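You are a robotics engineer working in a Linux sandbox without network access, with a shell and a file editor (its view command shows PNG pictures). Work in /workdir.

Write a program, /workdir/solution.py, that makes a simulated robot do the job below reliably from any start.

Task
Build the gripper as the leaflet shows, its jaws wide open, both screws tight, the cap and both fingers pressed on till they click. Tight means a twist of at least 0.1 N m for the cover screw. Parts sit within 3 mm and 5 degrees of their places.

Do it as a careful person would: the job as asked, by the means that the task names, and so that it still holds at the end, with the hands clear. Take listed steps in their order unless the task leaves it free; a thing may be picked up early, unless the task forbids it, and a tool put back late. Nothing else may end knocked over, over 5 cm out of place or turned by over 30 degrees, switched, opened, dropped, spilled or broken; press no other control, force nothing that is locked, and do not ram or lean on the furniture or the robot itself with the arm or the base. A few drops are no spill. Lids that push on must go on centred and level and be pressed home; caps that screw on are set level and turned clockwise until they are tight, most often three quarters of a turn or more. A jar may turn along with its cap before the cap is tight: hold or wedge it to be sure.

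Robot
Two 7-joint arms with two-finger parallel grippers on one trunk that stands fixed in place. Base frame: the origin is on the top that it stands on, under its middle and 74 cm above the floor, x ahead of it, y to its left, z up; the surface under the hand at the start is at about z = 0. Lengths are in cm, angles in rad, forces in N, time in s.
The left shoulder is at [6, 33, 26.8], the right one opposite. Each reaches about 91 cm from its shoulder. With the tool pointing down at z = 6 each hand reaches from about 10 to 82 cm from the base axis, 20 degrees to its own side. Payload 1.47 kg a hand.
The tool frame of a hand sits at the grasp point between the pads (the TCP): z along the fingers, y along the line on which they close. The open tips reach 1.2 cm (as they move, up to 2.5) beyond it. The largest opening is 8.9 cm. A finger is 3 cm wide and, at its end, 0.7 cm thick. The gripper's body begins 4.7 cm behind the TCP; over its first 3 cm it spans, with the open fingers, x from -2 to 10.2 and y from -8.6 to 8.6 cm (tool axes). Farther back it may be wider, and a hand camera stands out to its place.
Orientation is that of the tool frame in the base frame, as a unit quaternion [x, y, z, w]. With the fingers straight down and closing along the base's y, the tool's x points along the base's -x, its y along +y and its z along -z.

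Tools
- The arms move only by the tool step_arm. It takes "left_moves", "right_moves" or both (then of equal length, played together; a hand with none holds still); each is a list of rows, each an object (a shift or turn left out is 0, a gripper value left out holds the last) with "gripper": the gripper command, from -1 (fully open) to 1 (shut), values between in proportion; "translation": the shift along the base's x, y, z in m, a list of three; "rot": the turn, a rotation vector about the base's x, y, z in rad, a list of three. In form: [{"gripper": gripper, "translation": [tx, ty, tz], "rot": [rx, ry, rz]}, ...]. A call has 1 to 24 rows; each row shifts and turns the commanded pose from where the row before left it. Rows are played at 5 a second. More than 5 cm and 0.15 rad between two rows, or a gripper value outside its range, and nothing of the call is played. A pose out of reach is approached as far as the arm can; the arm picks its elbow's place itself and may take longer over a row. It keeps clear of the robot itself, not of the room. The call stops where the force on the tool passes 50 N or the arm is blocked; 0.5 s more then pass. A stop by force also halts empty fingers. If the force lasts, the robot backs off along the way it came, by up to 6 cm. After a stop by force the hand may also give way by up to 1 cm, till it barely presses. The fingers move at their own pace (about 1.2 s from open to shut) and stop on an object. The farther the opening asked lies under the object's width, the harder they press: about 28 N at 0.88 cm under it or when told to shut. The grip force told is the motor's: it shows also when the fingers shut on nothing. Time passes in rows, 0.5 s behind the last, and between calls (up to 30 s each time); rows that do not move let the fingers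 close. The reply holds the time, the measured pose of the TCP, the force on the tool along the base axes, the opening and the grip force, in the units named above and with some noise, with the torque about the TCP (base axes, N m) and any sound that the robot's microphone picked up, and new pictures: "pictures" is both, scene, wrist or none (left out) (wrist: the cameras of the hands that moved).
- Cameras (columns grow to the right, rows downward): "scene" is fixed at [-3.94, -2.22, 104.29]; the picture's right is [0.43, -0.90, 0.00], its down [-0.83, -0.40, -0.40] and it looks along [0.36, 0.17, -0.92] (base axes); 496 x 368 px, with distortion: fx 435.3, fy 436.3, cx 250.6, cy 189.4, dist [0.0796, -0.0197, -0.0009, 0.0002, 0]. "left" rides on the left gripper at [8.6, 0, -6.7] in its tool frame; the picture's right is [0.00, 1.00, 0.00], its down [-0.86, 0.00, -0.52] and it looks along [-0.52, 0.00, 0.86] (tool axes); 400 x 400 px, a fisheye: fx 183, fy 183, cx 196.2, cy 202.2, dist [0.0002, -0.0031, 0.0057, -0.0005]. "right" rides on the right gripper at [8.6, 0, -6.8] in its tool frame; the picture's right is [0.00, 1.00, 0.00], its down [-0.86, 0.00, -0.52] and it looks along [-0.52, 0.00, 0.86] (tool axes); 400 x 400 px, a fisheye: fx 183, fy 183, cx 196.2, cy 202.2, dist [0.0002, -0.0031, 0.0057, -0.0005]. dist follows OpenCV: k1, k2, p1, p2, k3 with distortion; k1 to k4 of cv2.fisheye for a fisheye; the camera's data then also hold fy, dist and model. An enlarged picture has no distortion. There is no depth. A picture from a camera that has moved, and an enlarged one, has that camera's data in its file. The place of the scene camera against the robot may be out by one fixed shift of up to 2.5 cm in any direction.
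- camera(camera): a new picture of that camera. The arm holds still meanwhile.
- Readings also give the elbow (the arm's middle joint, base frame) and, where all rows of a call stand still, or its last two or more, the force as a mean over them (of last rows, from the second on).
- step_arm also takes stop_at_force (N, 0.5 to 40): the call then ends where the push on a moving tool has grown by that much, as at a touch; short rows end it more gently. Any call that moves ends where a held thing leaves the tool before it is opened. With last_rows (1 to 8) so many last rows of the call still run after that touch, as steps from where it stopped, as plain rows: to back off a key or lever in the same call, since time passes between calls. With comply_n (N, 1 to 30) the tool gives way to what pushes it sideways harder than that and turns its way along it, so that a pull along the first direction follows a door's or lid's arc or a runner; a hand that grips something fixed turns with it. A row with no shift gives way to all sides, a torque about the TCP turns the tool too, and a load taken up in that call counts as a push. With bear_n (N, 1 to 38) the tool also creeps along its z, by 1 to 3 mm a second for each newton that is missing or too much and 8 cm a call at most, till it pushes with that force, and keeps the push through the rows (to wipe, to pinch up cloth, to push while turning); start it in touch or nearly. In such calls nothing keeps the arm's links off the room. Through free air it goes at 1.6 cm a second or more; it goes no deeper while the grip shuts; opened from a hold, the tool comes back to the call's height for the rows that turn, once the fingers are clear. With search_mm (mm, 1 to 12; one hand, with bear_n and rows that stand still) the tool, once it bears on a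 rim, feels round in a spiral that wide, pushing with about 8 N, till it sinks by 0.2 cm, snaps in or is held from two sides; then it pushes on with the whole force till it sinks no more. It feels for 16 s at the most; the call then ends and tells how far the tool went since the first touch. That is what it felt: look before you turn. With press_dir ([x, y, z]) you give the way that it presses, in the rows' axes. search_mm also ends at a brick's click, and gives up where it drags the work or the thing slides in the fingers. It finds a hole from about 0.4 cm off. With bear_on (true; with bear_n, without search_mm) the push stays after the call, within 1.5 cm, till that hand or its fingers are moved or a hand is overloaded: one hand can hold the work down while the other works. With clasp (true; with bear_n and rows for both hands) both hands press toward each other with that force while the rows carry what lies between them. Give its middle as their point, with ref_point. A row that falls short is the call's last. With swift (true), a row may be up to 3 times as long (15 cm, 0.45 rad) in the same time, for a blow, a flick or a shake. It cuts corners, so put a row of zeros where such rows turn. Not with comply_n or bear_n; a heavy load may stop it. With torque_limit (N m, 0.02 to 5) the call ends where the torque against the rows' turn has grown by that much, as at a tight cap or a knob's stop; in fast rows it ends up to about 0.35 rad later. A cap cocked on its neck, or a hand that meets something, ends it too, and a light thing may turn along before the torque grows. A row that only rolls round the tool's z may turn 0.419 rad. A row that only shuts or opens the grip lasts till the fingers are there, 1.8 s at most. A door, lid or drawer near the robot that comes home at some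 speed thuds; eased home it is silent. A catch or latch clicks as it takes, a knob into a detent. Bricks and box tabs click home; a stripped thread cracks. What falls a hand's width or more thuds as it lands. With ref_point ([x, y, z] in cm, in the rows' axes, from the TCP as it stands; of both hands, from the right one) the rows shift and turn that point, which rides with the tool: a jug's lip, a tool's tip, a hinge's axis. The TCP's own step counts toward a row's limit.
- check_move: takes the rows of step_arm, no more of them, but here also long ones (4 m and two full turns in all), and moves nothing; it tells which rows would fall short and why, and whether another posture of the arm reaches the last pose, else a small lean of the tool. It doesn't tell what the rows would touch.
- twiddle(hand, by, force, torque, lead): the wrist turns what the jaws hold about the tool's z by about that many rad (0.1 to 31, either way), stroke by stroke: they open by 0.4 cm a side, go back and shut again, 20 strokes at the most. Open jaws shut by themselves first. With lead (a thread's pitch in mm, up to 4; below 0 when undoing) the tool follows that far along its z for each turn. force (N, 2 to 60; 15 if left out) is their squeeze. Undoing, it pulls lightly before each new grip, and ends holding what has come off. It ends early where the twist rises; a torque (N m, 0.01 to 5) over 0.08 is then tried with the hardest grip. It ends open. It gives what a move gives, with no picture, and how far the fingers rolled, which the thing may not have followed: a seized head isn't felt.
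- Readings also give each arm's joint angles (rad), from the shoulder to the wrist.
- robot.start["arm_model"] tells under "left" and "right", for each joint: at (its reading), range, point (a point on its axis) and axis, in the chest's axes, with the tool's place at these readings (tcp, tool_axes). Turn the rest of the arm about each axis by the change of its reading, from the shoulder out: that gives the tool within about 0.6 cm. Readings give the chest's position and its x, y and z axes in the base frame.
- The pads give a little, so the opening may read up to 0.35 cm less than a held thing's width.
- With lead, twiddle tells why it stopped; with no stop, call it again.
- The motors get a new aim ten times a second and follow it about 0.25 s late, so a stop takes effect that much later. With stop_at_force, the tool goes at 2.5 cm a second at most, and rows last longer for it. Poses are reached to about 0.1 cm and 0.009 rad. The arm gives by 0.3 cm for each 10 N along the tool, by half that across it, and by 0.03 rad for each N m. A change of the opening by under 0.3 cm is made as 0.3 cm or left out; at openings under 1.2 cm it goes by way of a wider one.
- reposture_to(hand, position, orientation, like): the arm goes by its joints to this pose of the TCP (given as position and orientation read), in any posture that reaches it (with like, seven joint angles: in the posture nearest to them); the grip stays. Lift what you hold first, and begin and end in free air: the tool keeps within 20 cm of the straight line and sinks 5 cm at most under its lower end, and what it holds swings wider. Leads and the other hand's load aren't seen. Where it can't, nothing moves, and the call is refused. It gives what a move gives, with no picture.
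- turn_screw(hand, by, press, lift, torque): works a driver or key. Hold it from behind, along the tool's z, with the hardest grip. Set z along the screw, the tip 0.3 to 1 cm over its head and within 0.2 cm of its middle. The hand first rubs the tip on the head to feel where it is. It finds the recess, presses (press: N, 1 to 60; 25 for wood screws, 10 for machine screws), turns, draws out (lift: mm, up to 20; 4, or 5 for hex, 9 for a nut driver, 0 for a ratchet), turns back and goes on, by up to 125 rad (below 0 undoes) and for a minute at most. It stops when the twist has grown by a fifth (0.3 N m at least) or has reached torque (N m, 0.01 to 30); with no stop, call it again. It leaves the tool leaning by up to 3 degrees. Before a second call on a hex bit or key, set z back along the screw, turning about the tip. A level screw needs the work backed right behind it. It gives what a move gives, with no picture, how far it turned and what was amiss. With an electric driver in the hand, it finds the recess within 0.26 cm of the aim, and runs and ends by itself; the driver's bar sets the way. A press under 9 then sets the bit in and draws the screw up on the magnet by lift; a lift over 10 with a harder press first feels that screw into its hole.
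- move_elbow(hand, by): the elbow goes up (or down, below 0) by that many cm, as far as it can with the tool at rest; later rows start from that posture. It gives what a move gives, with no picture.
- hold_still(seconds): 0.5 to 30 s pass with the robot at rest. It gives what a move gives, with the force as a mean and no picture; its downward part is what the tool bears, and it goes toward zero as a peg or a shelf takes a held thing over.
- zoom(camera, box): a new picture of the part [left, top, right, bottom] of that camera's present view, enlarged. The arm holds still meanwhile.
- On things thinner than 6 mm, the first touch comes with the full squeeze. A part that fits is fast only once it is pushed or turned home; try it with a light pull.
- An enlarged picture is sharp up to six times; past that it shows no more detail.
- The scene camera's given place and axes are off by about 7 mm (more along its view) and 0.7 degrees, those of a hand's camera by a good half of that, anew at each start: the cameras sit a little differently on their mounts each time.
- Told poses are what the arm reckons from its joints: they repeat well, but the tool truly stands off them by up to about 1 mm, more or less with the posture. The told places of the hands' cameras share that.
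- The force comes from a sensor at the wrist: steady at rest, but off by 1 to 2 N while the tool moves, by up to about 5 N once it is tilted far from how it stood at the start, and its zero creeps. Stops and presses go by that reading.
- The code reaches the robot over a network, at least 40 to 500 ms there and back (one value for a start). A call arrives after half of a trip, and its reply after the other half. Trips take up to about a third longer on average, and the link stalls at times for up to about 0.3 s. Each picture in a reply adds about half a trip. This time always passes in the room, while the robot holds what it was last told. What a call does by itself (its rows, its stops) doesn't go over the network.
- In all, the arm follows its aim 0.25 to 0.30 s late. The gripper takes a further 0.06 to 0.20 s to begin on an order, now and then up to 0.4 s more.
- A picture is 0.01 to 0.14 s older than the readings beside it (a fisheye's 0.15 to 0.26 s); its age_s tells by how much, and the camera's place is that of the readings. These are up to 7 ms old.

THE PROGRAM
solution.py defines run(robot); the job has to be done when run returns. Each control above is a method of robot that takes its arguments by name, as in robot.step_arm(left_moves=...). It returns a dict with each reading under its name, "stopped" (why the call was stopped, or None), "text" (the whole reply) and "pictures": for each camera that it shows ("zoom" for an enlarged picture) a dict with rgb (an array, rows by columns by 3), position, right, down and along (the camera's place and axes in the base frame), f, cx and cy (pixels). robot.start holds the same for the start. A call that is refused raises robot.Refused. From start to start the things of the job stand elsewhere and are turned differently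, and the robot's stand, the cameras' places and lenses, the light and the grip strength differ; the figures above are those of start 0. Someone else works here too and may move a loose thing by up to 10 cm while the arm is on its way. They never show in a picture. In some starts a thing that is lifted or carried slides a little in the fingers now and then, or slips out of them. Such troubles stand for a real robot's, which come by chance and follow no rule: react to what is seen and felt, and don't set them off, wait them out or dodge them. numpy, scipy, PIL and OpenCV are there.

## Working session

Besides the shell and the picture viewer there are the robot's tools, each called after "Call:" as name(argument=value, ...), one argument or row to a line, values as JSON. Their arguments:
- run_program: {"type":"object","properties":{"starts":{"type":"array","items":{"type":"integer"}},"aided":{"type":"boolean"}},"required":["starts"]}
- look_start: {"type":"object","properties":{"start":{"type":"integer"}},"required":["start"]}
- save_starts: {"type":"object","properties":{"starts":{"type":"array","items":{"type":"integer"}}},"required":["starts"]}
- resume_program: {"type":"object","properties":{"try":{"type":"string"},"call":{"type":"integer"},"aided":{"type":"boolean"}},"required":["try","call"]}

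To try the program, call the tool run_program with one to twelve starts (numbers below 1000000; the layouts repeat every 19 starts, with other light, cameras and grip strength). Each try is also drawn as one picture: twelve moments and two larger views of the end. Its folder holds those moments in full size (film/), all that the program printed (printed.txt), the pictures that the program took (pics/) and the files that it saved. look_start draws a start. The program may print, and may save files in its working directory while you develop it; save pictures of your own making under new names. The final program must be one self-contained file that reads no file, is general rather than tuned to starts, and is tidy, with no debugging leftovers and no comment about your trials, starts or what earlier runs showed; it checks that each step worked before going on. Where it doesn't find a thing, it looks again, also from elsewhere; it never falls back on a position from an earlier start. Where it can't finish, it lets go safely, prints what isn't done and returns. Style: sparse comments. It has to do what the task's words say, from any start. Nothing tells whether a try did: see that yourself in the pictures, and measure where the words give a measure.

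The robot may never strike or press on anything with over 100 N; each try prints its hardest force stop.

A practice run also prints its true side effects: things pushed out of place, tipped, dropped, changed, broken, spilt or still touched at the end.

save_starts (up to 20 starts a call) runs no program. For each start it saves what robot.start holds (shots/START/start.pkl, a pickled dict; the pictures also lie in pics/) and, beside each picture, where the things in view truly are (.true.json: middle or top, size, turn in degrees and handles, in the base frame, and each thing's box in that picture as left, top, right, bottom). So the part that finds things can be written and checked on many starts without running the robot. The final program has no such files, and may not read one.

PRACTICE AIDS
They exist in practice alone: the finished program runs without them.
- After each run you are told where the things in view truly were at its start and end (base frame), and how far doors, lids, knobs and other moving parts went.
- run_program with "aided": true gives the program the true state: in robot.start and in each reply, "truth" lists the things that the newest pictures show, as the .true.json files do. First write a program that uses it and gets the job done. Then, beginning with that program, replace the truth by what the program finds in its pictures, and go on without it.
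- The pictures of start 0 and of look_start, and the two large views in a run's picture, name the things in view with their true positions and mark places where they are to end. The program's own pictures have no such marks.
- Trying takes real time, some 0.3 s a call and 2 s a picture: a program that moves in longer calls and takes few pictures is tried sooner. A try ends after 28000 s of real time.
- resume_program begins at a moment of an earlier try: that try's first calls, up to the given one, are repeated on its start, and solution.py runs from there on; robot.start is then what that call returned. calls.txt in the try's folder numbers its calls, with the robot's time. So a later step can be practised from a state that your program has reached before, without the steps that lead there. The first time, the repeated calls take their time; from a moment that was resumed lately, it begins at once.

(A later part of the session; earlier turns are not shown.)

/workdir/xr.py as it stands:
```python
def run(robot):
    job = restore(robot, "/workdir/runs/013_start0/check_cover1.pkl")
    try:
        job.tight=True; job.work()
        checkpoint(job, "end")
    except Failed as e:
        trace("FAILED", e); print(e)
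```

View /workdir/v/a.png

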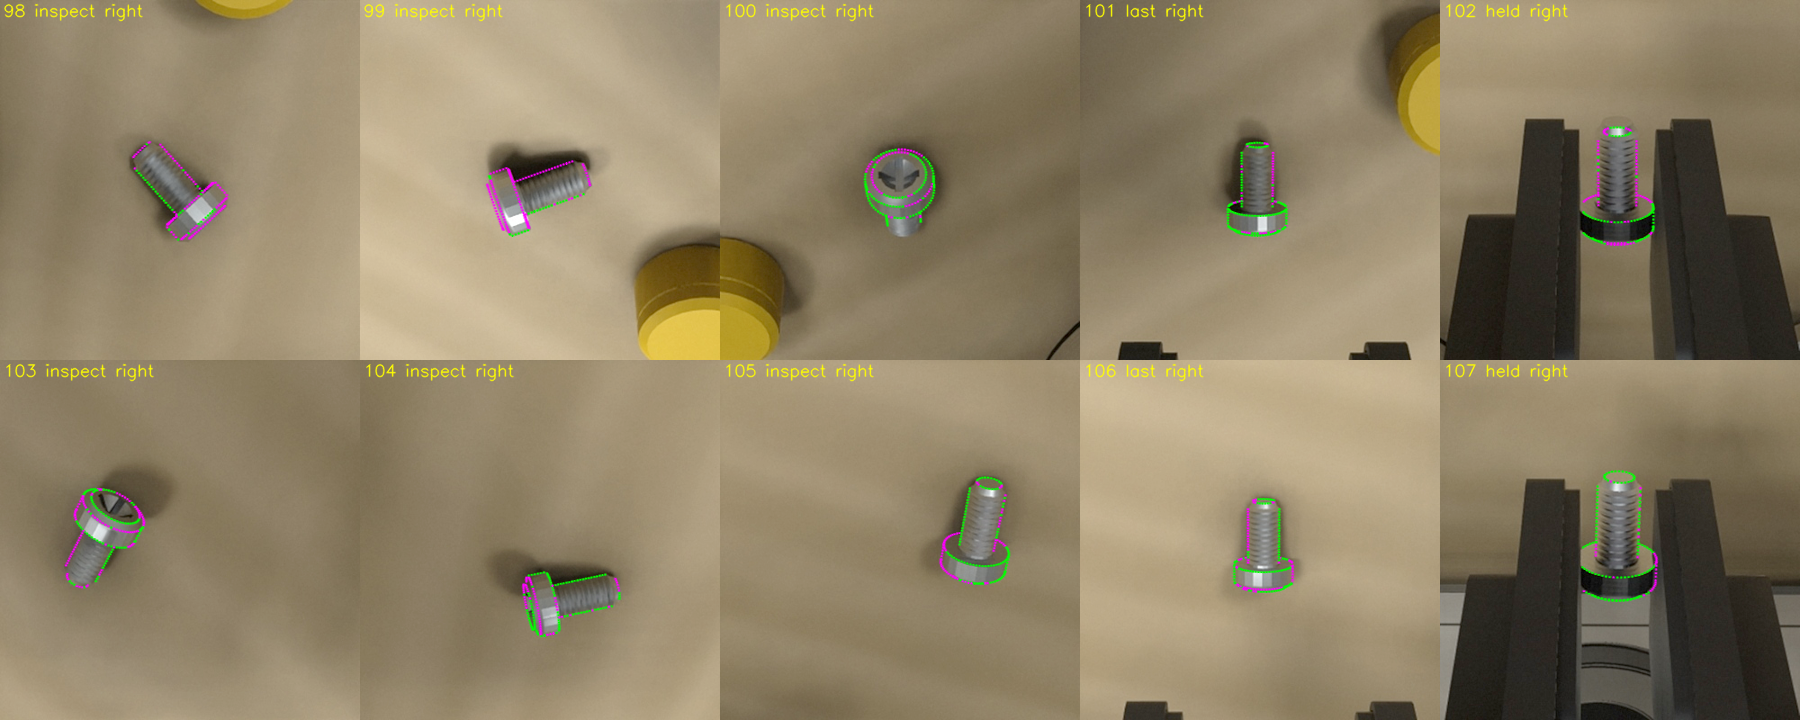

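```bash
cd /workdir && ls && wc -l src/*.py && cat build.sh res.sh tr.sh
```

```text
__pycache__
build.sh
dev.py
fits.py
lib0.py
mont.py
mt.py
pics
rect.py
res.sh
runs
shapes_dev.py
shots
solution.py
src
src_bak1
start0
t1.py
t2.py
t3.py
t4.py
t5.py
tr.sh
v
x1.py
x2.py
x3.py
xr.py
    84 src/a_geom.py
   107 src/b_shape.py
   135 src/c_parts.py
   284 src/d_vision.py
   339 src/e_motion.py
   356 src/f_scene.py
   176 src/g_grasp.py
   223 src/h_handle.py
   181 src/i_job.py
    52 src/y_debug.py
  1937 total
#!/bin/bash
# build.sh [extra test file]
cd /workdir; cat src/*.py $1 > solution.py; python3 -m py_compile solution.py
#!/bin/bash
# res.sh RUN checkpoint [python statement] : builds a solution.py that resumes there; prints the call number
cd /workdir
cat > xr.py <<F
def run(robot):
    job = restore(robot, "/workdir/runs/$1/check_$2.pkl")
    try:
        ${3:-job.work()}
        checkpoint(job, "end")
    except Failed as e:
        trace("FAILED", e); print(e)
F
./build.sh xr.py; grep "checkpoint $2" runs/$1/trace.txt | tail -1
#!/bin/bash
grep -v " travel \|candidate\| big " /workdir/runs/$1/trace.txt | cut -c1-${W:-210}
```

```bash
cd /workdir && cat src/a_geom.py src/b_shape.py src/c_parts.py
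```

```text
"""Builds the leaflet's rack-and-pinion gripper with two arms. Lengths are in cm."""
import collections
import copy
import itertools

import cv2
import numpy as np
from numpy.linalg import inv, norm
from scipy.spatial import ConvexHull
from scipy.spatial.transform import Rotation

PI = np.pi
X, Y, Z = np.eye(3)
HANDS = ("left", "right")


class Failed(Exception):
    """A step that did not work."""


def other(hand):
    return HANDS[hand == "left"]


# ---------------------------------------------------------------- poses

def pose(at=(0, 0, 0), rot=None):
    T = np.eye(4)
    T[:3, 3] = at
    if rot is not None:
        T[:3, :3] = rot
    return T


def shift(x=0.0, y=0.0, z=0.0):
    return pose((x, y, z))


def turn(axis, angle=1.0):
    return pose(rot=Rotation.from_rotvec(np.multiply(axis, angle)).as_matrix())


def carry(T, points):
    return np.asarray(points, float) @ T[:3, :3].T + T[:3, 3]


def unit(v):
    return v / (norm(v, axis=-1, keepdims=True) + 1e-12)


def gap_between(A, B):
    """Shift and rotation vector, in the outer frame, that take pose A to pose B."""
    return np.r_[B[:3, 3] - A[:3, 3], Rotation.from_matrix(B[:3, :3] @ A[:3, :3].T).as_rotvec()]


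def nudged(T, d):
    return pose(T[:3, 3] + d[:3], turn(d[3:])[:3, :3] @ T[:3, :3])


def heading(v):
    return np.arctan2(v[1], v[0])


def angle_between(a, b):
    return np.arccos(np.clip(unit(a) @ unit(b), -1, 1))


def wrap(angle, period=2 * PI):
    return (angle + period / 2) % period - period / 2


def swung(T, axis, to):
    """T, turned about its origin by the least angle that lays its own axis along 'to'."""
    now = T[:3, :3] @ axis
    hinge = np.cross(now, to)
    if norm(hinge) < 1e-6:
        hinge = np.cross(now, (0, 1, 0) if abs(now[1]) < 0.9 else (1, 0, 0))
    return nudged(T, np.r_[0, 0, 0, unit(hinge) * angle_between(now, to)])


def tool_down(yaw=0.0, pitch=0.0):
    """Fingers down; a positive pitch lifts the camera's side."""
    return turn(Z, yaw) @ turn(Y, PI + pitch)


# ---------------------------------------------------------------- shapes

def rect(x0, x1, y0, y1):
    return [(x0, y0), (x1, y0), (x1, y1), (x0, y1)]


def prism(outline, z0, z1, cut=False, edges="bst"):
    """'edges' names those that show: bottom, sides, top."""
    return dict(outline=np.array(outline, float), z=(z0, z1), cut=cut, edges=edges)


def rod(r, z0, z1, at=(0, 0), cut=False, edges="bst"):
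    a = np.arange(48) * PI / 24
    return dict(prism(np.c_[np.cos(a), np.sin(a)] * r + at, z0, z1, cut, edges), r=r, at=np.array(at, float))


class Shape:
    """A stack of prisms and rods, with sample points along its edges."""

    def __init__(self, solids, spacing, cell=0.01):
        self.solids, self.spacing, self.cell = solids, spacing, cell
        corners = np.vstack([np.c_[s["outline"], np.full(len(s["outline"]), z)]
                             for s in solids if not s["cut"] for z in s["z"]])
        self.hull = corners[ConvexHull(corners).vertices]
        self.levels = np.unique([s["z"] for s in solids])
        self.low, self.high = corners.min(0), corners.max(0)
        self.middle = (self.low + self.high) / 2
        self.radius = norm(self.hull - self.middle, axis=1).max()
        self.layers = self._raster()
        self.points, self.tangents = self._edges()
        self.sketches = {}

    def _raster(self):
        size = np.ceil((self.high - self.low)[:2] / self.cell).astype(int) + 3
        layers = np.zeros((len(self.levels) + 1, size[1], size[0]), np.uint8)
        for layer, z in zip(layers[1:], (self.levels[1:] + self.levels[:-1]) / 2):
            for s in self.solids:
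                if s["z"][0] < z < s["z"][1]:
                    pixels = np.round(((s["outline"] - self.low[:2]) / self.cell + 1) * 16).astype(np.int32)
                    cv2.fillPoly(layer, [pixels], int(not s["cut"]), shift=4)
            layer[:] = cv2.erode(layer, np.ones((3, 3), np.uint8))
        return layers

    def _along(self, a, b):
        n = max(1, int(norm(b - a) / self.spacing + 0.37))
        return a + (b - a) * ((np.arange(n) + 0.5) / n)[:, None], np.tile(unit(b - a), (n, 1))

    def _edges(self):
        runs = []
        for s in self.solids:
            for z, name in zip(s["z"], "bt"):
                if name not in s["edges"]:
                    continue
                if "r" in s:
                    a = np.linspace(0, 2 * PI, max(12, int(2 * PI * s["r"] / self.spacing)), endpoint=False)
                    out = np.c_[np.cos(a), np.sin(a), 0 * a]
                    runs.append((out * s["r"] + np.r_[s["at"], z], np.cross(Z, out)))
                else:
                    ring = np.c_[s["outline"], np.full(len(s["outline"]), z)]
                    runs += [self._along(a, b) for a, b in zip(ring, np.roll(ring, -1, 0))]
            if "s" in s["edges"] and "r" not in s:
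                runs += [self._along(np.r_[c, s["z"][0]], np.r_[c, s["z"][1]]) for c in s["outline"]]
        return tuple(np.vstack(part) for part in zip(*runs))

    def edges_from(self, eye):
        """The edge points that this eye sees, with their tangents."""
        runs = [(self.points, self.tangents)]
        for s in self.solids:
            if "r" in s and "s" in s["edges"] and not s["cut"]:
                away = eye[:2] - s["at"]
                half = np.arccos(min(1.0, s["r"] / (norm(away) + 1e-9)))
                for a in heading(away) + np.array([-half, half]) if half > 0 else ():
                    c = s["at"] + s["r"] * np.array([np.cos(a), np.sin(a)])
                    runs.append(self._along(np.r_[c, s["z"][0]], np.r_[c, s["z"][1]]))
        points, tangents = (np.vstack(part) for part in zip(*runs))
        seen = ~self.hides(points, eye) & (np.abs((tangents * unit(points - eye)).sum(1)) < 0.95)
        return points[seen], tangents[seen]

    def sketch(self, eye):
        """A few of the edge points seen from about that way, and the length of edge that each stands for."""
        key = tuple(np.round(unit(eye - self.middle) * 5))
        if key not in self.sketches:
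            points, tangents = self.edges_from(self.middle + unit(np.array(key)) * 40)
            shown = np.sqrt(1 - (tangents @ unit(np.array(key))) ** 2).cumsum()
            picked = np.searchsorted(shown, (np.arange(70) + 0.5) * shown[-1] / 70)
            self.sketches[key] = points[picked], tangents[picked], shown[-1] * self.spacing / 70
        return self.sketches[key]

    def inside(self, points):
        cells = ((points[..., :2] - self.low[:2]) / self.cell + 1.5).astype(np.int32)
        return self.layers[np.searchsorted(self.levels, points[..., 2]),
                           cells[..., 1].clip(0, self.layers.shape[1] - 1),
                           cells[..., 0].clip(0, self.layers.shape[2] - 1)] > 0

    def hides(self, points, eye, samples=40):
        """Which points this shape hides from the eye, all in its own frame."""
        way = unit(eye - points) + 1e-9
        a, b = (self.low - points) / way, (self.high - points) / way
        near = np.maximum(np.minimum(a, b).max(1), 5 * self.cell)
        far = np.minimum(np.maximum(a, b).min(1), norm(eye - points, axis=1))
        hit = far > near
        if hit.any():
            t = near[hit, None] + (far - near)[hit, None] * np.linspace(0.02, 1, samples) ** 1.5
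            hit[hit] = self.inside(points[hit, None] + way[hit, None] * t[..., None]).any(1)
        return hit


# ---------------------------------------------------------------- the things

BOARD_TOP, FLOOR, RIM, LID = 0.9, 4.98, 6.0, 6.8   # heights: a board; the body's pocket, rim and cover
POST, HOLE = 4.34, 6.0                             # how far out the open jaws' posts and the screws stand
SIDES = (-1, 1)


def body_solids():
    solids = [rod(4.75, 0, 1.0, edges="t"), rod(2.3, 1.0, 3.7, edges=""), prism(rect(-6.8, 6.8, -2.9, 2.9), 3.7, RIM),
              prism(rect(-5.24, 5.24, -2.455, 2.455), FLOOR, RIM, cut=True, edges="t"),
              rod(0.3, FLOOR, 8.7, edges="st"), rod(0.2, 8.7, 8.8, edges="t")]
    for s in SIDES:
        solids += [rod(0.335, FLOOR, RIM, (s * HOLE, 0), cut=True, edges="t"),
                   rod(0.25, RIM, 6.62, (s * 6.0, s * 1.9), edges="st"), rod(0.15, 6.62, 6.72, (s * 6.0, s * 1.9), edges="t")]
    return solids


def cover_solids():
    solids = [prism(rect(-6.8, 6.8, -2.9, 2.9), 0, 0.8), rod(0.925, 0, 0.8, cut=True)]
    for s in SIDES:
        solids += [prism(rect(s * 2.69, s * 4.975, -0.57, 0.57), 0, 0.8, cut=True),
                   rod(0.335, 0, 0.8, (s * HOLE, 0), cut=True), rod(0.275, 0, 0.8, (s * 6.0, s * 1.9), cut=True)]
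    return solids


def slide_solids():
    teeth = [(x + dx, y) for x in 1.61 + 0.785 * np.arange(5, -1, -1)
             for dx, y in ((0.275, -1.55), (0.083, -1.02), (-0.083, -1.02), (-0.275, -1.55))]
    outline = [(-0.8, -2.35), (5.9, -2.35), (5.9, -1.55), *teeth, (0.8, -1.55), (0.8, 2.35), (-0.8, 2.35)]
    bulk = [prism(rect(-0.8, 0.8, -2.35, 2.35), 0, 0.98, edges=""), prism(rect(0.8, 5.9, -2.35, -1.02), 0, 0.98, edges="")]
    return [prism(outline, 0, 0.98), prism(rect(-0.5, 0.5, -0.5, 0.5), 0.98, 3.3),
            prism(rect(-0.42, 0.42, -0.42, 0.42), 3.3, 3.4, edges="t")], bulk


def pinion_solids():
    tooth = np.array([(0.915, -0.154), (1.22, -0.168), (1.47, -0.06), (1.47, 0.06), (1.22, 0.168), (0.915, 0.154)])
    outline = np.vstack([tooth @ turn(Z, PI / 2 + k * PI / 5)[:2, :2].T for k in range(10)])
    return [prism(outline, 0, 0.95), rod(0.6, 0.95, 2.6), rod(0.35, 0, 2.6, cut=True)], [rod(1.47, 0, 0.95)]


def driver_solids():
    profile = [(0.12, 0, 0.3, ""), (0.27, 0.3, 1.45, "s"), (0.29, 1.45, 10.1, "bs"), (1.1, 10.1, 10.35, "b"),
               (1.32, 10.35, 12.6, "st"), (1.42, 12.6, 14.2, ""), (1.63, 14.2, 19.1, "s"), (1.45, 19.1, 19.8, ""),
               (1.0, 19.8, 20.4, "")]
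    return [rod(r, z0, z1, edges=edges) for r, z0, z1, edges in profile]


def board_solids(fitted):
    solids = [prism(rect(-12, 12, -13, 13), 0, BOARD_TOP, edges="t"), prism(rect(-4.5, 4.5, -12.9, -11.85), 0, BOARD_TOP, edges="t")]
    if fitted:
        solids += [rod(0.7, BOARD_TOP, 1.9, (8.5, y), edges="t") for y in (-2.5, -8)]
        solids += [prism(rect(-10, 10, y - 0.2, y + 0.2), BOARD_TOP, 1.35, edges="t") for y in (5.5, 9.5)]
    return solids


class Kind:
    """A sort of thing: its shape, the ways it lies (which of its directions is down), and its symmetry about z."""

    def __init__(self, name, count, colour, solids, spacing, downs, period=2 * PI, cell=0.01, flips=()):
        solids, bulk = solids if isinstance(solids, tuple) else (solids, solids[:1])
        self.name, self.count, self.colour, self.period = name, count, colour, period
        self.shape, self.bulk = Shape(solids, spacing, cell), bulk + solids[1:]
        self.downs, self.flips = unit(np.array(downs, float)), [np.eye(4), *flips]

    def lying(self, down, yaw=0.0):
        """The pose on the table, with the middle over the origin."""
        T = turn(Z, yaw) @ swung(np.eye(4), down, -Z)
        return shift(*-carry(T, self.shape.middle)[:2], -carry(T, self.shape.hull)[:, 2].min()) @ T

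    def poses(self, step, downs=None):
        found = []
        for down in self.downs if downs is None else downs:
            period = self.period if abs(down[2]) > 0.999 else 2 * PI
            first = self.lying(down)
            found += [turn(Z, yaw) @ first for yaw in np.linspace(0, period, max(1, round(period / step)), endpoint=False)]
        return found

    def any_poses(self, step):
        downs = [(np.sin(tilt) * np.cos(a), np.sin(tilt) * np.sin(a), -np.cos(tilt))
                 for tilt in np.linspace(0, PI, round(PI / step) + 1)
                 for a in np.linspace(0, self.period, max(1, round(self.period * np.sin(tilt) / step)), endpoint=False)]
        return self.poses(step, np.array(downs))

    def settled(self, T):
        """T made exact, if it is close to a way in which the thing lies on the flat; else None."""
        for down, U in itertools.product(self.downs, self.twins(T)):
            if angle_between(U[:3, :3] @ down, -Z) < 0.08:
                return swung(U @ pose(self.shape.middle), down, -Z) @ pose(-self.shape.middle)
        return None

    def twins(self, T):
        """The poses that look like T; a round thing's first has its x downward."""
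        if self.period:
            return [T @ turn(Z, a) @ flip for a in np.arange(0, 2 * PI - 0.01, self.period) for flip in self.flips]
        return [T @ turn(Z, heading(-T[2]) + a) for a in np.arange(24) * PI / 12]

    def twin(self, T, near):
        """Of the poses that look like T, the one most like 'near'."""
        T = max((T @ flip for flip in self.flips), key=lambda U: U[:3, 2] @ near[:3, 2])
        R = T[:3, :3].T @ near[:3, :3]
        angle = np.arctan2(R[1, 0] - R[0, 1], R[0, 0] + R[1, 1])
        return T @ turn(Z, angle - wrap(angle, self.period) if self.period else angle)


# Colours: hue and its spread in degrees, then the ranges of saturation and brightness.
RED, YELLOW, BLUE = (0, 18, 0.45, 1, 25, 255), (44, 18, 0.62, 1, 35, 255), (220, 25, 0.5, 1, 30, 255)
DARK, PALE, GREY = (0, 180, 0, 0.5, 0, 95), (0, 180, 0, 0.33, 55, 255), (0, 180, 0, 0.36, 20, 255)
ANY = (0, 180, 0, 1, 0, 255)

BODY = Kind("body", 1, DARK, body_solids(), 0.15, [-Z], PI, 0.02)
COVER = Kind("cover", 1, BLUE, cover_solids(), 0.15, [-Z], PI, 0.02)
SLIDE = Kind("slide", 2, PALE, slide_solids(), 0.1, [-Z])
PINION = Kind("pinion", 1, YELLOW, pinion_solids(), 0.1, [-Z], PI / 5)
SCREW = Kind("screw", 2, GREY, [rod(0.2, 0, 0.12, edges="b"), rod(0.287, 0.12, 1.19, edges="s"), rod(0.545, 1.19, 1.52),
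                          rod(0.43, 1.52, 1.6, edges="t")], 0.05, [(1, 0, -0.24), Z], 0)
BUSH = Kind("bush", 1, DARK, [rod(0.89, 0, 0.75), rod(1.2, 0.75, 1.55), rod(0.68, 0, 1.55, cut=True)], 0.1, [-Z, Z, X], 0)
CAP = Kind("cap", 1, YELLOW, [rod(1.1, 0, 0.94), rod(1.1, 0.94, 1.31, edges="st"), rod(0.95, 1.31, 1.45, edges="t"),
                      rod(0.33, 0, 0.9, cut=True, edges="b")], 0.1, [-Z, Z, X], 0)
FINGER = Kind("finger", 2, PALE, [
    prism(rect(-1, 1, -1, 1), 0, 1.42), prism(rect(-1, 1, -1, 1), 1.42, 2.41, edges="st"),
    prism(rect(-0.57, 0.57, -0.57, 0.57), 0, 1.42, cut=True, edges="b"),
    prism([(-0.4, -0.9), (1, -0.9), (1, -0.37), (0.366, -0.65), (0.366, 0.65), (1, 0.37), (1, 0.9), (-0.4, 0.9)], 2.41, 4.56)],
    0.1, [-X, X, -Y, Y, -Z])
PAD = Kind("pad", 2, RED, [prism([(0.77, -1.1), (0.77, 1.1), (0, 1.1), (0, 0.32), (-0.635, 0.6), (-0.635, -0.6), (0, -0.32),
                             (0, -1.1)], 0, 3.1)], 0.1, [-Z, X, -X], flips=[shift(z=3.1) @ turn(X, PI)])
DRIVER = Kind("screwdriver", 1, ANY, driver_solids(), 0.15, [(1, 0, -0.09)], 0, 0.02)
BOARD = Kind("jaw board", 1, GREY, board_solids(False), 0.5, [-Z], cell=0.1)
TRAY = Kind("cover board", 1, GREY, board_solids(True), 0.5, [-Z], cell=0.1)
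LEAFLET = Kind("leaflet", 1, ANY, [prism(rect(-21, 21, 0, 30.5), -0.3, 0, edges="t")], 0.6, [(0, -0.87, -0.5)], cell=0.1)

PALM = Shape([prism(rect(-2.2, 2.2, -9, 9), -12, -4.4)], 5, 0.2)
JAW = Shape([prism(rect(-1.58, 1.58, -0.04, 0.75), -4, 0.06), prism(rect(-0.85, 0.85, 0, 1.3), -4, -0.75),
             prism(rect(-1.4, 1.4, -0.1, 2.2), -7.5, -3.7), prism(rect(-1.0, 1.0, 0, 5), -7.5, -4.6)], 5, 0.02)
```

```bash
cd /workdir && cat src/d_vision.py
```

```text
# ---------------------------------------------------------------- pictures and edge fitting

BINS = 12          # directions of edges told apart in a search
CHANCE = 0.33      # the support that an edge needs to count for a pose
SHIFTS = np.array([s for s in itertools.product(np.linspace(-1, 1, 15), repeat=2) if norm(s) < 1.05])


class View:
    """An enlarged picture with its camera; 'mount' is the hand's correction of the told camera pose."""

    def __init__(self, picture, mount):
        self.rgb, self.f = picture["rgb"], picture["f"]
        self.centre, self.half = np.array([picture["cx"], picture["cy"]]), np.array(self.rgb.shape[1::-1]) / 2
        axes = np.c_[picture["right"], picture["down"], picture["along"]]
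        self.told = pose(picture["position"], Rotation.from_matrix(axes).as_matrix())
        self.mount, self.drift, self.screens, self.cache, self.spreads = mount, np.zeros(3), [], {}, {}
        self.blank = np.zeros(self.rgb.shape[:2], bool)

    @property
    def camera(self):
        return shift(*self.drift) @ self.told @ self.mount

    def project(self, points):
        p = carry(inv(self.camera), points)
        return p[..., :2] / np.maximum(p[..., 2:], 0.1) * self.f + self.centre

    def on_plane(self, pixels, z):
        pixels, camera = np.atleast_2d(pixels), self.camera
        way = np.c_[(pixels - self.centre) / self.f, np.ones(len(pixels))] @ camera[:3, :3].T
        return camera[:3, 3] + way * (z - camera[2, 3]) / np.minimum(way[:, 2:], -1e-3)

    def scale_at(self, point):
        """Pixels to the cm."""
        return self.f / max(1.0, carry(inv(self.camera), point)[2])

    @property
    def ground_scale(self):
        return self.scale_at(self.on_plane(self.half, 0)[0])

    def field(self, blur):
        """Colour gradients as a doubled-angle vector (two channels), and the gradient at which an edge counts half."""
        if blur not in self.cache:
            image = cv2.GaussianBlur(self.rgb.astype(np.float32), (0, 0), blur)
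            gx = cv2.Sobel(image, cv2.CV_32F, 1, 0, scale=blur / 8)
            gy = cv2.Sobel(image, cv2.CV_32F, 0, 1, scale=blur / 8)
            mean = np.full((1, 3), 1 / 3)
            self.cache[blur] = np.dstack([cv2.transform(gx * gx - gy * gy, mean), cv2.transform(2 * gx * gy, mean),
                                          1.0 + 0.02 * cv2.transform(image, mean)])
        return self.cache[blur]

    def responses(self, spread):
        """For each direction, how strong an edge lies within 'spread' pixels; stacked, with a blank margin."""
        if spread not in self.spreads:
            a, b, floor = cv2.split(self.field(0.8 if spread < 3 else 1.5))
            power = np.hypot(a, b) + 1e-6
            strength = power / (power + 2 * floor ** 2)
            disc = cv2.getStructuringElement(cv2.MORPH_ELLIPSE, (2 * spread + 1,) * 2)
            layers = []
            for angle in np.arange(BINS) * 2 * PI / BINS:
                match = np.maximum((a * float(np.cos(angle)) + b * float(np.sin(angle))) / power, 0)
                layer = cv2.blur(cv2.dilate(strength * match * match, disc), (spread | 1,) * 2)
                layers.append(np.pad(100 * (layer - CHANCE) * ~self.blank, 1).astype(np.int8))
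            self.spreads[spread] = np.array(layers)
        return self.spreads[spread]

    def coloured(self, colour):
        if colour not in self.cache:
            hue, spread, dull, rich, dark, bright = colour
            h, s, v = cv2.split(cv2.cvtColor(cv2.blur(self.rgb, (3, 3)).astype(np.float32), cv2.COLOR_RGB2HSV))
            self.cache[colour] = (np.abs(wrap(h - hue, 360)) <= spread) & (s >= dull) & (s <= rich) & (v >= dark) & (v <= bright)
        return self.cache[colour]

    def foreign(self):
        """Pixels that stand out from their wider surroundings."""
        if "foreign" not in self.cache:
            ground = cv2.medianBlur(self.rgb, int(6 * self.ground_scale) | 1) + np.float32(15)
            ratio = np.log((cv2.blur(self.rgb, (3, 3)) + np.float32(15)) / ground)
            self.cache["foreign"] = (np.abs(ratio.mean(2)) > 0.17) | (np.ptp(ratio, axis=2) > 0.12)
        return self.cache["foreign"]

    def blot(self, solids, T):
        """Leaves what these solids cover out of all further searches."""
        self.blank = self.blank | grown(self.silhouette(solids, T), 0.35 * self.ground_scale)
        self.spreads = {}

    def busy_spots(self):
        """Pixels where edges of several directions crowd, with how much they do."""
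        scale, (a, b, floor) = self.ground_scale, cv2.split(self.field(0.8))
        power = np.hypot(a, b)
        whole, a, b = (cv2.GaussianBlur(c * ~self.blank / (power + 3 * floor ** 2), (0, 0), 0.5 * scale) for c in (power, a, b))
        busy = whole - np.hypot(a, b)
        peaks = (busy >= cv2.dilate(busy, np.ones((int(1.6 * scale) | 1,) * 2))) & (busy > 0.2)
        return np.argwhere(peaks)[:, ::-1].astype(float), busy[peaks]

    def sample(self, image, pixels):
        flat = pixels.reshape(len(pixels), -1, 2).astype(np.float32)
        found = cv2.remap(image, flat, None, cv2.INTER_LINEAR, borderMode=cv2.BORDER_REPLICATE)
        return found.reshape(pixels.shape[:-1] + image.shape[2:])

    def open_to(self, points, screens=(), margin=4):
        """Which points lie in the picture, hidden neither by the robot nor by the screens."""
        pixels = self.project(points)
        seen = (np.abs(pixels + 0.5 - self.half) < self.half - margin - 0.5).all(1)
        seen[seen] = ~self.blank[tuple(pixels[seen].astype(int).T[::-1])]
        for shape, T in self.screens + list(screens):
            if seen.any():
                back = inv(T)
                seen[seen] = ~shape.hides(carry(back, points[seen]), carry(back, self.camera[:3, 3]))
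        return seen

    def normals(self, points, tangents):
        pixels = self.project(points)
        return pixels, unit(self.project(points + 0.01 * tangents) - pixels)[:, ::-1] * (1, -1)

    def nearest_edges(self, pixels, normals, blur, reach):
        """Offset along each normal to the likeliest picture edge, that edge's strength (0 to 1), and its weight.

        With a wide reach, the points first agree on one shift."""
        step = max(0.5, blur * 0.7)
        count = int(np.ceil(reach * (1.3 if reach > 4 else 1) / step))
        offsets = np.arange(-count - 1, count + 2) * step
        spots = pixels[:, None] + offsets[:, None] * normals[:, None]
        side = normals[:, None, ::-1] * (1.5 * blur, -1.5 * blur)
        field = sum(self.sample(self.field(blur), spots + k * side) for k in (-1, 0, 1)) / 3
        nx, ny = normals.T[..., None]
        power = np.sqrt(np.maximum(field[..., 0] * (nx * nx - ny * ny) + field[..., 1] * 2 * nx * ny, 0))
        left, mid, right, offsets = power[:, :-2], power[:, 1:-1], power[:, 2:], offsets[1:-1]
        strength = mid ** 2 / (mid ** 2 + field[:, 1:-1, 2] ** 2) * ((mid >= left) & (mid > right))
        rows, agreed = np.arange(len(pixels)), np.zeros(len(pixels))
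        if reach > 4:
            soft = strength.copy()
            for k in range(1, count // 3 + 1):
                fade = np.exp(-(4.5 * k / count) ** 2)
                soft[:, k:] = np.maximum(soft[:, k:], fade * strength[:, :-k])
                soft[:, :-k] = np.maximum(soft[:, :-k], fade * strength[:, k:])
            along = reach * SHIFTS @ normals.T
            votes = soft[rows, np.round(along / step).astype(int) + count].sum(1)
            agreed, reach = along[(votes * (1 - 0.1 * (SHIFTS ** 2).sum(1))).argmax()], reach / 2
        best = (strength * np.exp(-((offsets - agreed[:, None]) / reach) ** 2)).argmax(1)
        left, mid, right, strength = (a[rows, best] for a in (left, mid, right, strength))
        miss = offsets[best] + (0.5 * (right - left) / (2 * mid - left - right + 1e-6)).clip(-0.5, 0.5) * step
        return miss, strength, strength / np.sqrt(1 + ((miss - agreed) / (0.35 * reach)) ** 2) / blur

    def silhouette(self, solids, T):
        mask = np.zeros(self.rgb.shape[:2], np.uint8)
        for s in solids:
            corners = carry(T, np.vstack([np.c_[s["outline"], np.full(len(s["outline"]), z)] for z in s["z"]]))
            depth = carry(inv(self.camera), corners)[:, 2] - 1
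            if not s["cut"] and depth.max() > 0:
                (a, da), (b, db) = ((corners[side], depth[side, None]) for side in (depth > 0, depth <= 0))
                crossings = (a[:, None] * -db + b * da[:, None]) / (da[:, None] - db)
                pixels = self.project(np.vstack([a, crossings.reshape(-1, 3)]))
                cv2.fillConvexPoly(mask, cv2.convexHull(pixels.round().astype(np.int32)), 1)
        return mask > 0


class Model:
    """Shapes that move as one, with how far their pose may stray: (shifts, turns) along the axes of 'frame'."""

    def __init__(self, members, T, leeway, frame=None):
        self.members = [(members, np.eye(4))] if isinstance(members, Shape) else members
        self.T = self.prior = T
        axes = np.kron(np.eye(2), np.eye(3) if frame is None else frame[:3, :3])
        self.hold = 3.0 / np.array(leeway)[:, None] * axes.T
        self.share = self.gain = self.length = 0.0

    def placed(self):
        return [(shape, self.T @ T) for shape, T in self.members]

    def outline(self, view, screens):
        """Visible edge points and tangents in the model's frame, and the length that each stands for."""
        runs, placed = [], self.placed()
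        for (shape, own), member in zip(self.members, placed):
            T = member[1]
            points, tangents = shape.edges_from(carry(inv(T), view.camera[:3, 3]))
            seen = view.open_to(carry(T, points), screens + [m for m in placed if m is not member])
            runs.append((carry(own, points[seen]), tangents[seen] @ own[:3, :3].T, np.full(seen.sum(), shape.spacing)))
        return [np.concatenate(part) for part in zip(*runs)]


def schedule(reach):
    """Blur and reach, from coarse to fine."""
    reaches = np.geomspace(max(reach, 2.5), 2.0, 3 + int(2.2 * np.log2(max(reach, 2.5) / 2)))
    return [(min((0.8, 1.5, 3.0), key=lambda b: abs(b - r / 10)), r) for r in reaches] + [(0.8, 2.0)]


def fit(views, models, slack, screens=(), wobble=0.05, calibrate=False):
    """Draws the models, which may be out by 'slack', onto the pictures' edges, and notes how well they agree.

    Each camera may stand off by 'wobble'; with 'calibrate', their common mount is corrected too."""
    views, n = [copy.copy(v) for v in views], 6 * len(models)
    size = n + 3 * len(views) + 6
    steps = schedule(slack * max(v.scale_at(models[0].T[:3, 3]) for v in views))
    for k, (blur, reach) in enumerate(steps):
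        if k in (0, len(steps) // 2 + 1):
            outlines = [[m.outline(v, list(screens) + [p for other in models if other is not m for p in other.placed()])
                         for v in views] for m in models]
        H, g = np.zeros((size, size)), np.zeros(size)

        def add(columns, A, b):
            H[np.ix_(columns, columns)] += A.T @ A
            g[columns] += A.T @ b

        for i, model in enumerate(models):
            own_columns, found, lengths = 6 * i + np.arange(6), [np.zeros(1)], [np.full(1, 0.01)]
            add(own_columns, model.hold, model.hold @ gap_between(model.T, model.prior))
            for j, (view, (points, tangents, length)) in enumerate(zip(views, outlines[i])):
                if not len(points):
                    continue
                points, camera = carry(model.T, points), view.camera
                pixels, normals = view.normals(points, tangents @ model.T[:3, :3].T)
                miss, strength, weight = view.nearest_edges(pixels, normals, blur, reach)
                p = carry(inv(camera), points)
                slope = np.c_[normals, -(normals * p[:, :2]).sum(1) / p[:, 2]] * (view.f / p[:, 2] * weight)[:, None]
                outer = slope @ camera[:3, :3].T
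                add(np.r_[own_columns, n + 3 * j + np.arange(3), size - 6:size],
                    np.c_[outer, np.cross(points - model.T[:3, 3], outer), -outer, -slope, np.cross(slope, p)], miss * weight)
                found.append(strength * np.exp(-0.125 * miss ** 2))
                lengths.append(length)
            found, lengths = np.concatenate(found), np.concatenate(lengths)
            model.length, model.share = lengths.sum(), found @ lengths / lengths.sum()
            model.gain = (model.share - CHANCE) * model.length
        for j, (view, off) in enumerate(zip(views, np.broadcast_to(wobble, len(views)))):
            add(n + 3 * j + np.arange(3), np.eye(3) * 3 / off, -view.drift * 3 / off)
        hold = np.diag(3 / np.array([0.3, 0.3, 0.6, 0.006, 0.006, 0.006]) * (1 if calibrate else 1e4))
        add(np.arange(size - 6, size), hold, hold @ gap_between(views[0].mount, np.eye(4)) * calibrate)
        step = np.linalg.solve(H, g)
        for i, model in enumerate(models):
            model.T = nudged(model.T, step[6 * i:6 * i + 6])
        for j, view in enumerate(views):
            view.drift = view.drift + step[n + 3 * j:n + 3 * j + 3]
        if calibrate:
            views[0].mount[:] = views[0].mount @ nudged(np.eye(4), step[-6:])
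    return views


def search(views, shape, poses, places, grain):
    """Slides each pose over the places; gives the best placing of each with its gain, best first."""
    centre, places = places.mean(0), places.astype(np.float32)
    totals = np.zeros((len(poses), len(places)), np.float32)
    for view in views:
        pixels, back = view.project(places + poses[0][:3, :3] @ shape.middle), inv(view.camera)
        scale = view.ground_scale
        near = np.flatnonzero((np.abs(pixels - view.half) < view.half + scale * shape.radius).all(1))
        if not len(near):
            continue
        layers = view.responses(int(np.clip(round(0.7 * grain * scale), 1, 9)))
        (_, height, width), centre = layers.shape, places[near].mean(0)
        moves = (places[near] @ back[:3, :3].T).astype(np.float32).T[..., None]
        for total, T in zip(totals, poses):
            points, tangents, length = shape.sketch(carry(inv(T), view.camera[:3, 3] - centre))
            points = carry(T, points)
            normals = view.normals(points + centre, tangents @ T[:3, :3].T)[1]
            layer = np.round(heading(normals.T) * BINS / PI).astype(np.int32) % BINS
            x, y, z = moves + carry(back, points).astype(np.float32).T[:, None]
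            z = np.float32(view.f) / np.maximum(z, 1)
            u = (x * z + np.float32(view.centre[0] + 1.5)).clip(0, width - 1).astype(np.int32)
            v = (y * z + np.float32(view.centre[1] + 1.5)).clip(0, height - 1).astype(np.int32)
            total[near] += layers.take((layer * height + v) * width + u).sum(1, dtype=np.int32) * (length / 100)
    return [(totals[i].max(), shift(*places[totals[i].argmax()]) @ poses[i]) for i in np.argsort(-totals.max(1))]


def grid(centre, half, grain, heights=(0.0,)):
    xs, ys = (c + grain * np.arange(-round(h / grain), round(h / grain) + 1) for c, h in zip(centre, np.broadcast_to(half, 2)))
    return np.array(list(itertools.product(xs, ys, heights)))


def grown(mask, pixels):
    return cv2.dilate(mask.astype(np.uint8), cv2.getStructuringElement(cv2.MORPH_ELLIPSE, (int(2 * pixels) | 1,) * 2)) > 0


def tint(views, kind, T, alone=False):
    """How much of what the thing would cover has its colour; if it lies alone, also how well it stands out."""
    counts = np.array([0, 1.0, 0, 1.0])
    for view in views:
        covered, coloured = view.silhouette(kind.bulk, T), view.coloured(kind.colour) & ~view.blank
        if alone:
            ring = grown(covered, 0.9 * view.ground_scale) & ~grown(covered, 0.35 * view.ground_scale) & ~view.blank
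            coloured = coloured & view.foreign()
            counts[2:] += (ring & coloured).sum(), ring.sum()
        counts[:2] += (covered & coloured).sum(), (covered & ~view.blank).sum() + 0.3 * (covered & view.blank).sum()
    return counts[0] / counts[1] - counts[2] / counts[3]
```

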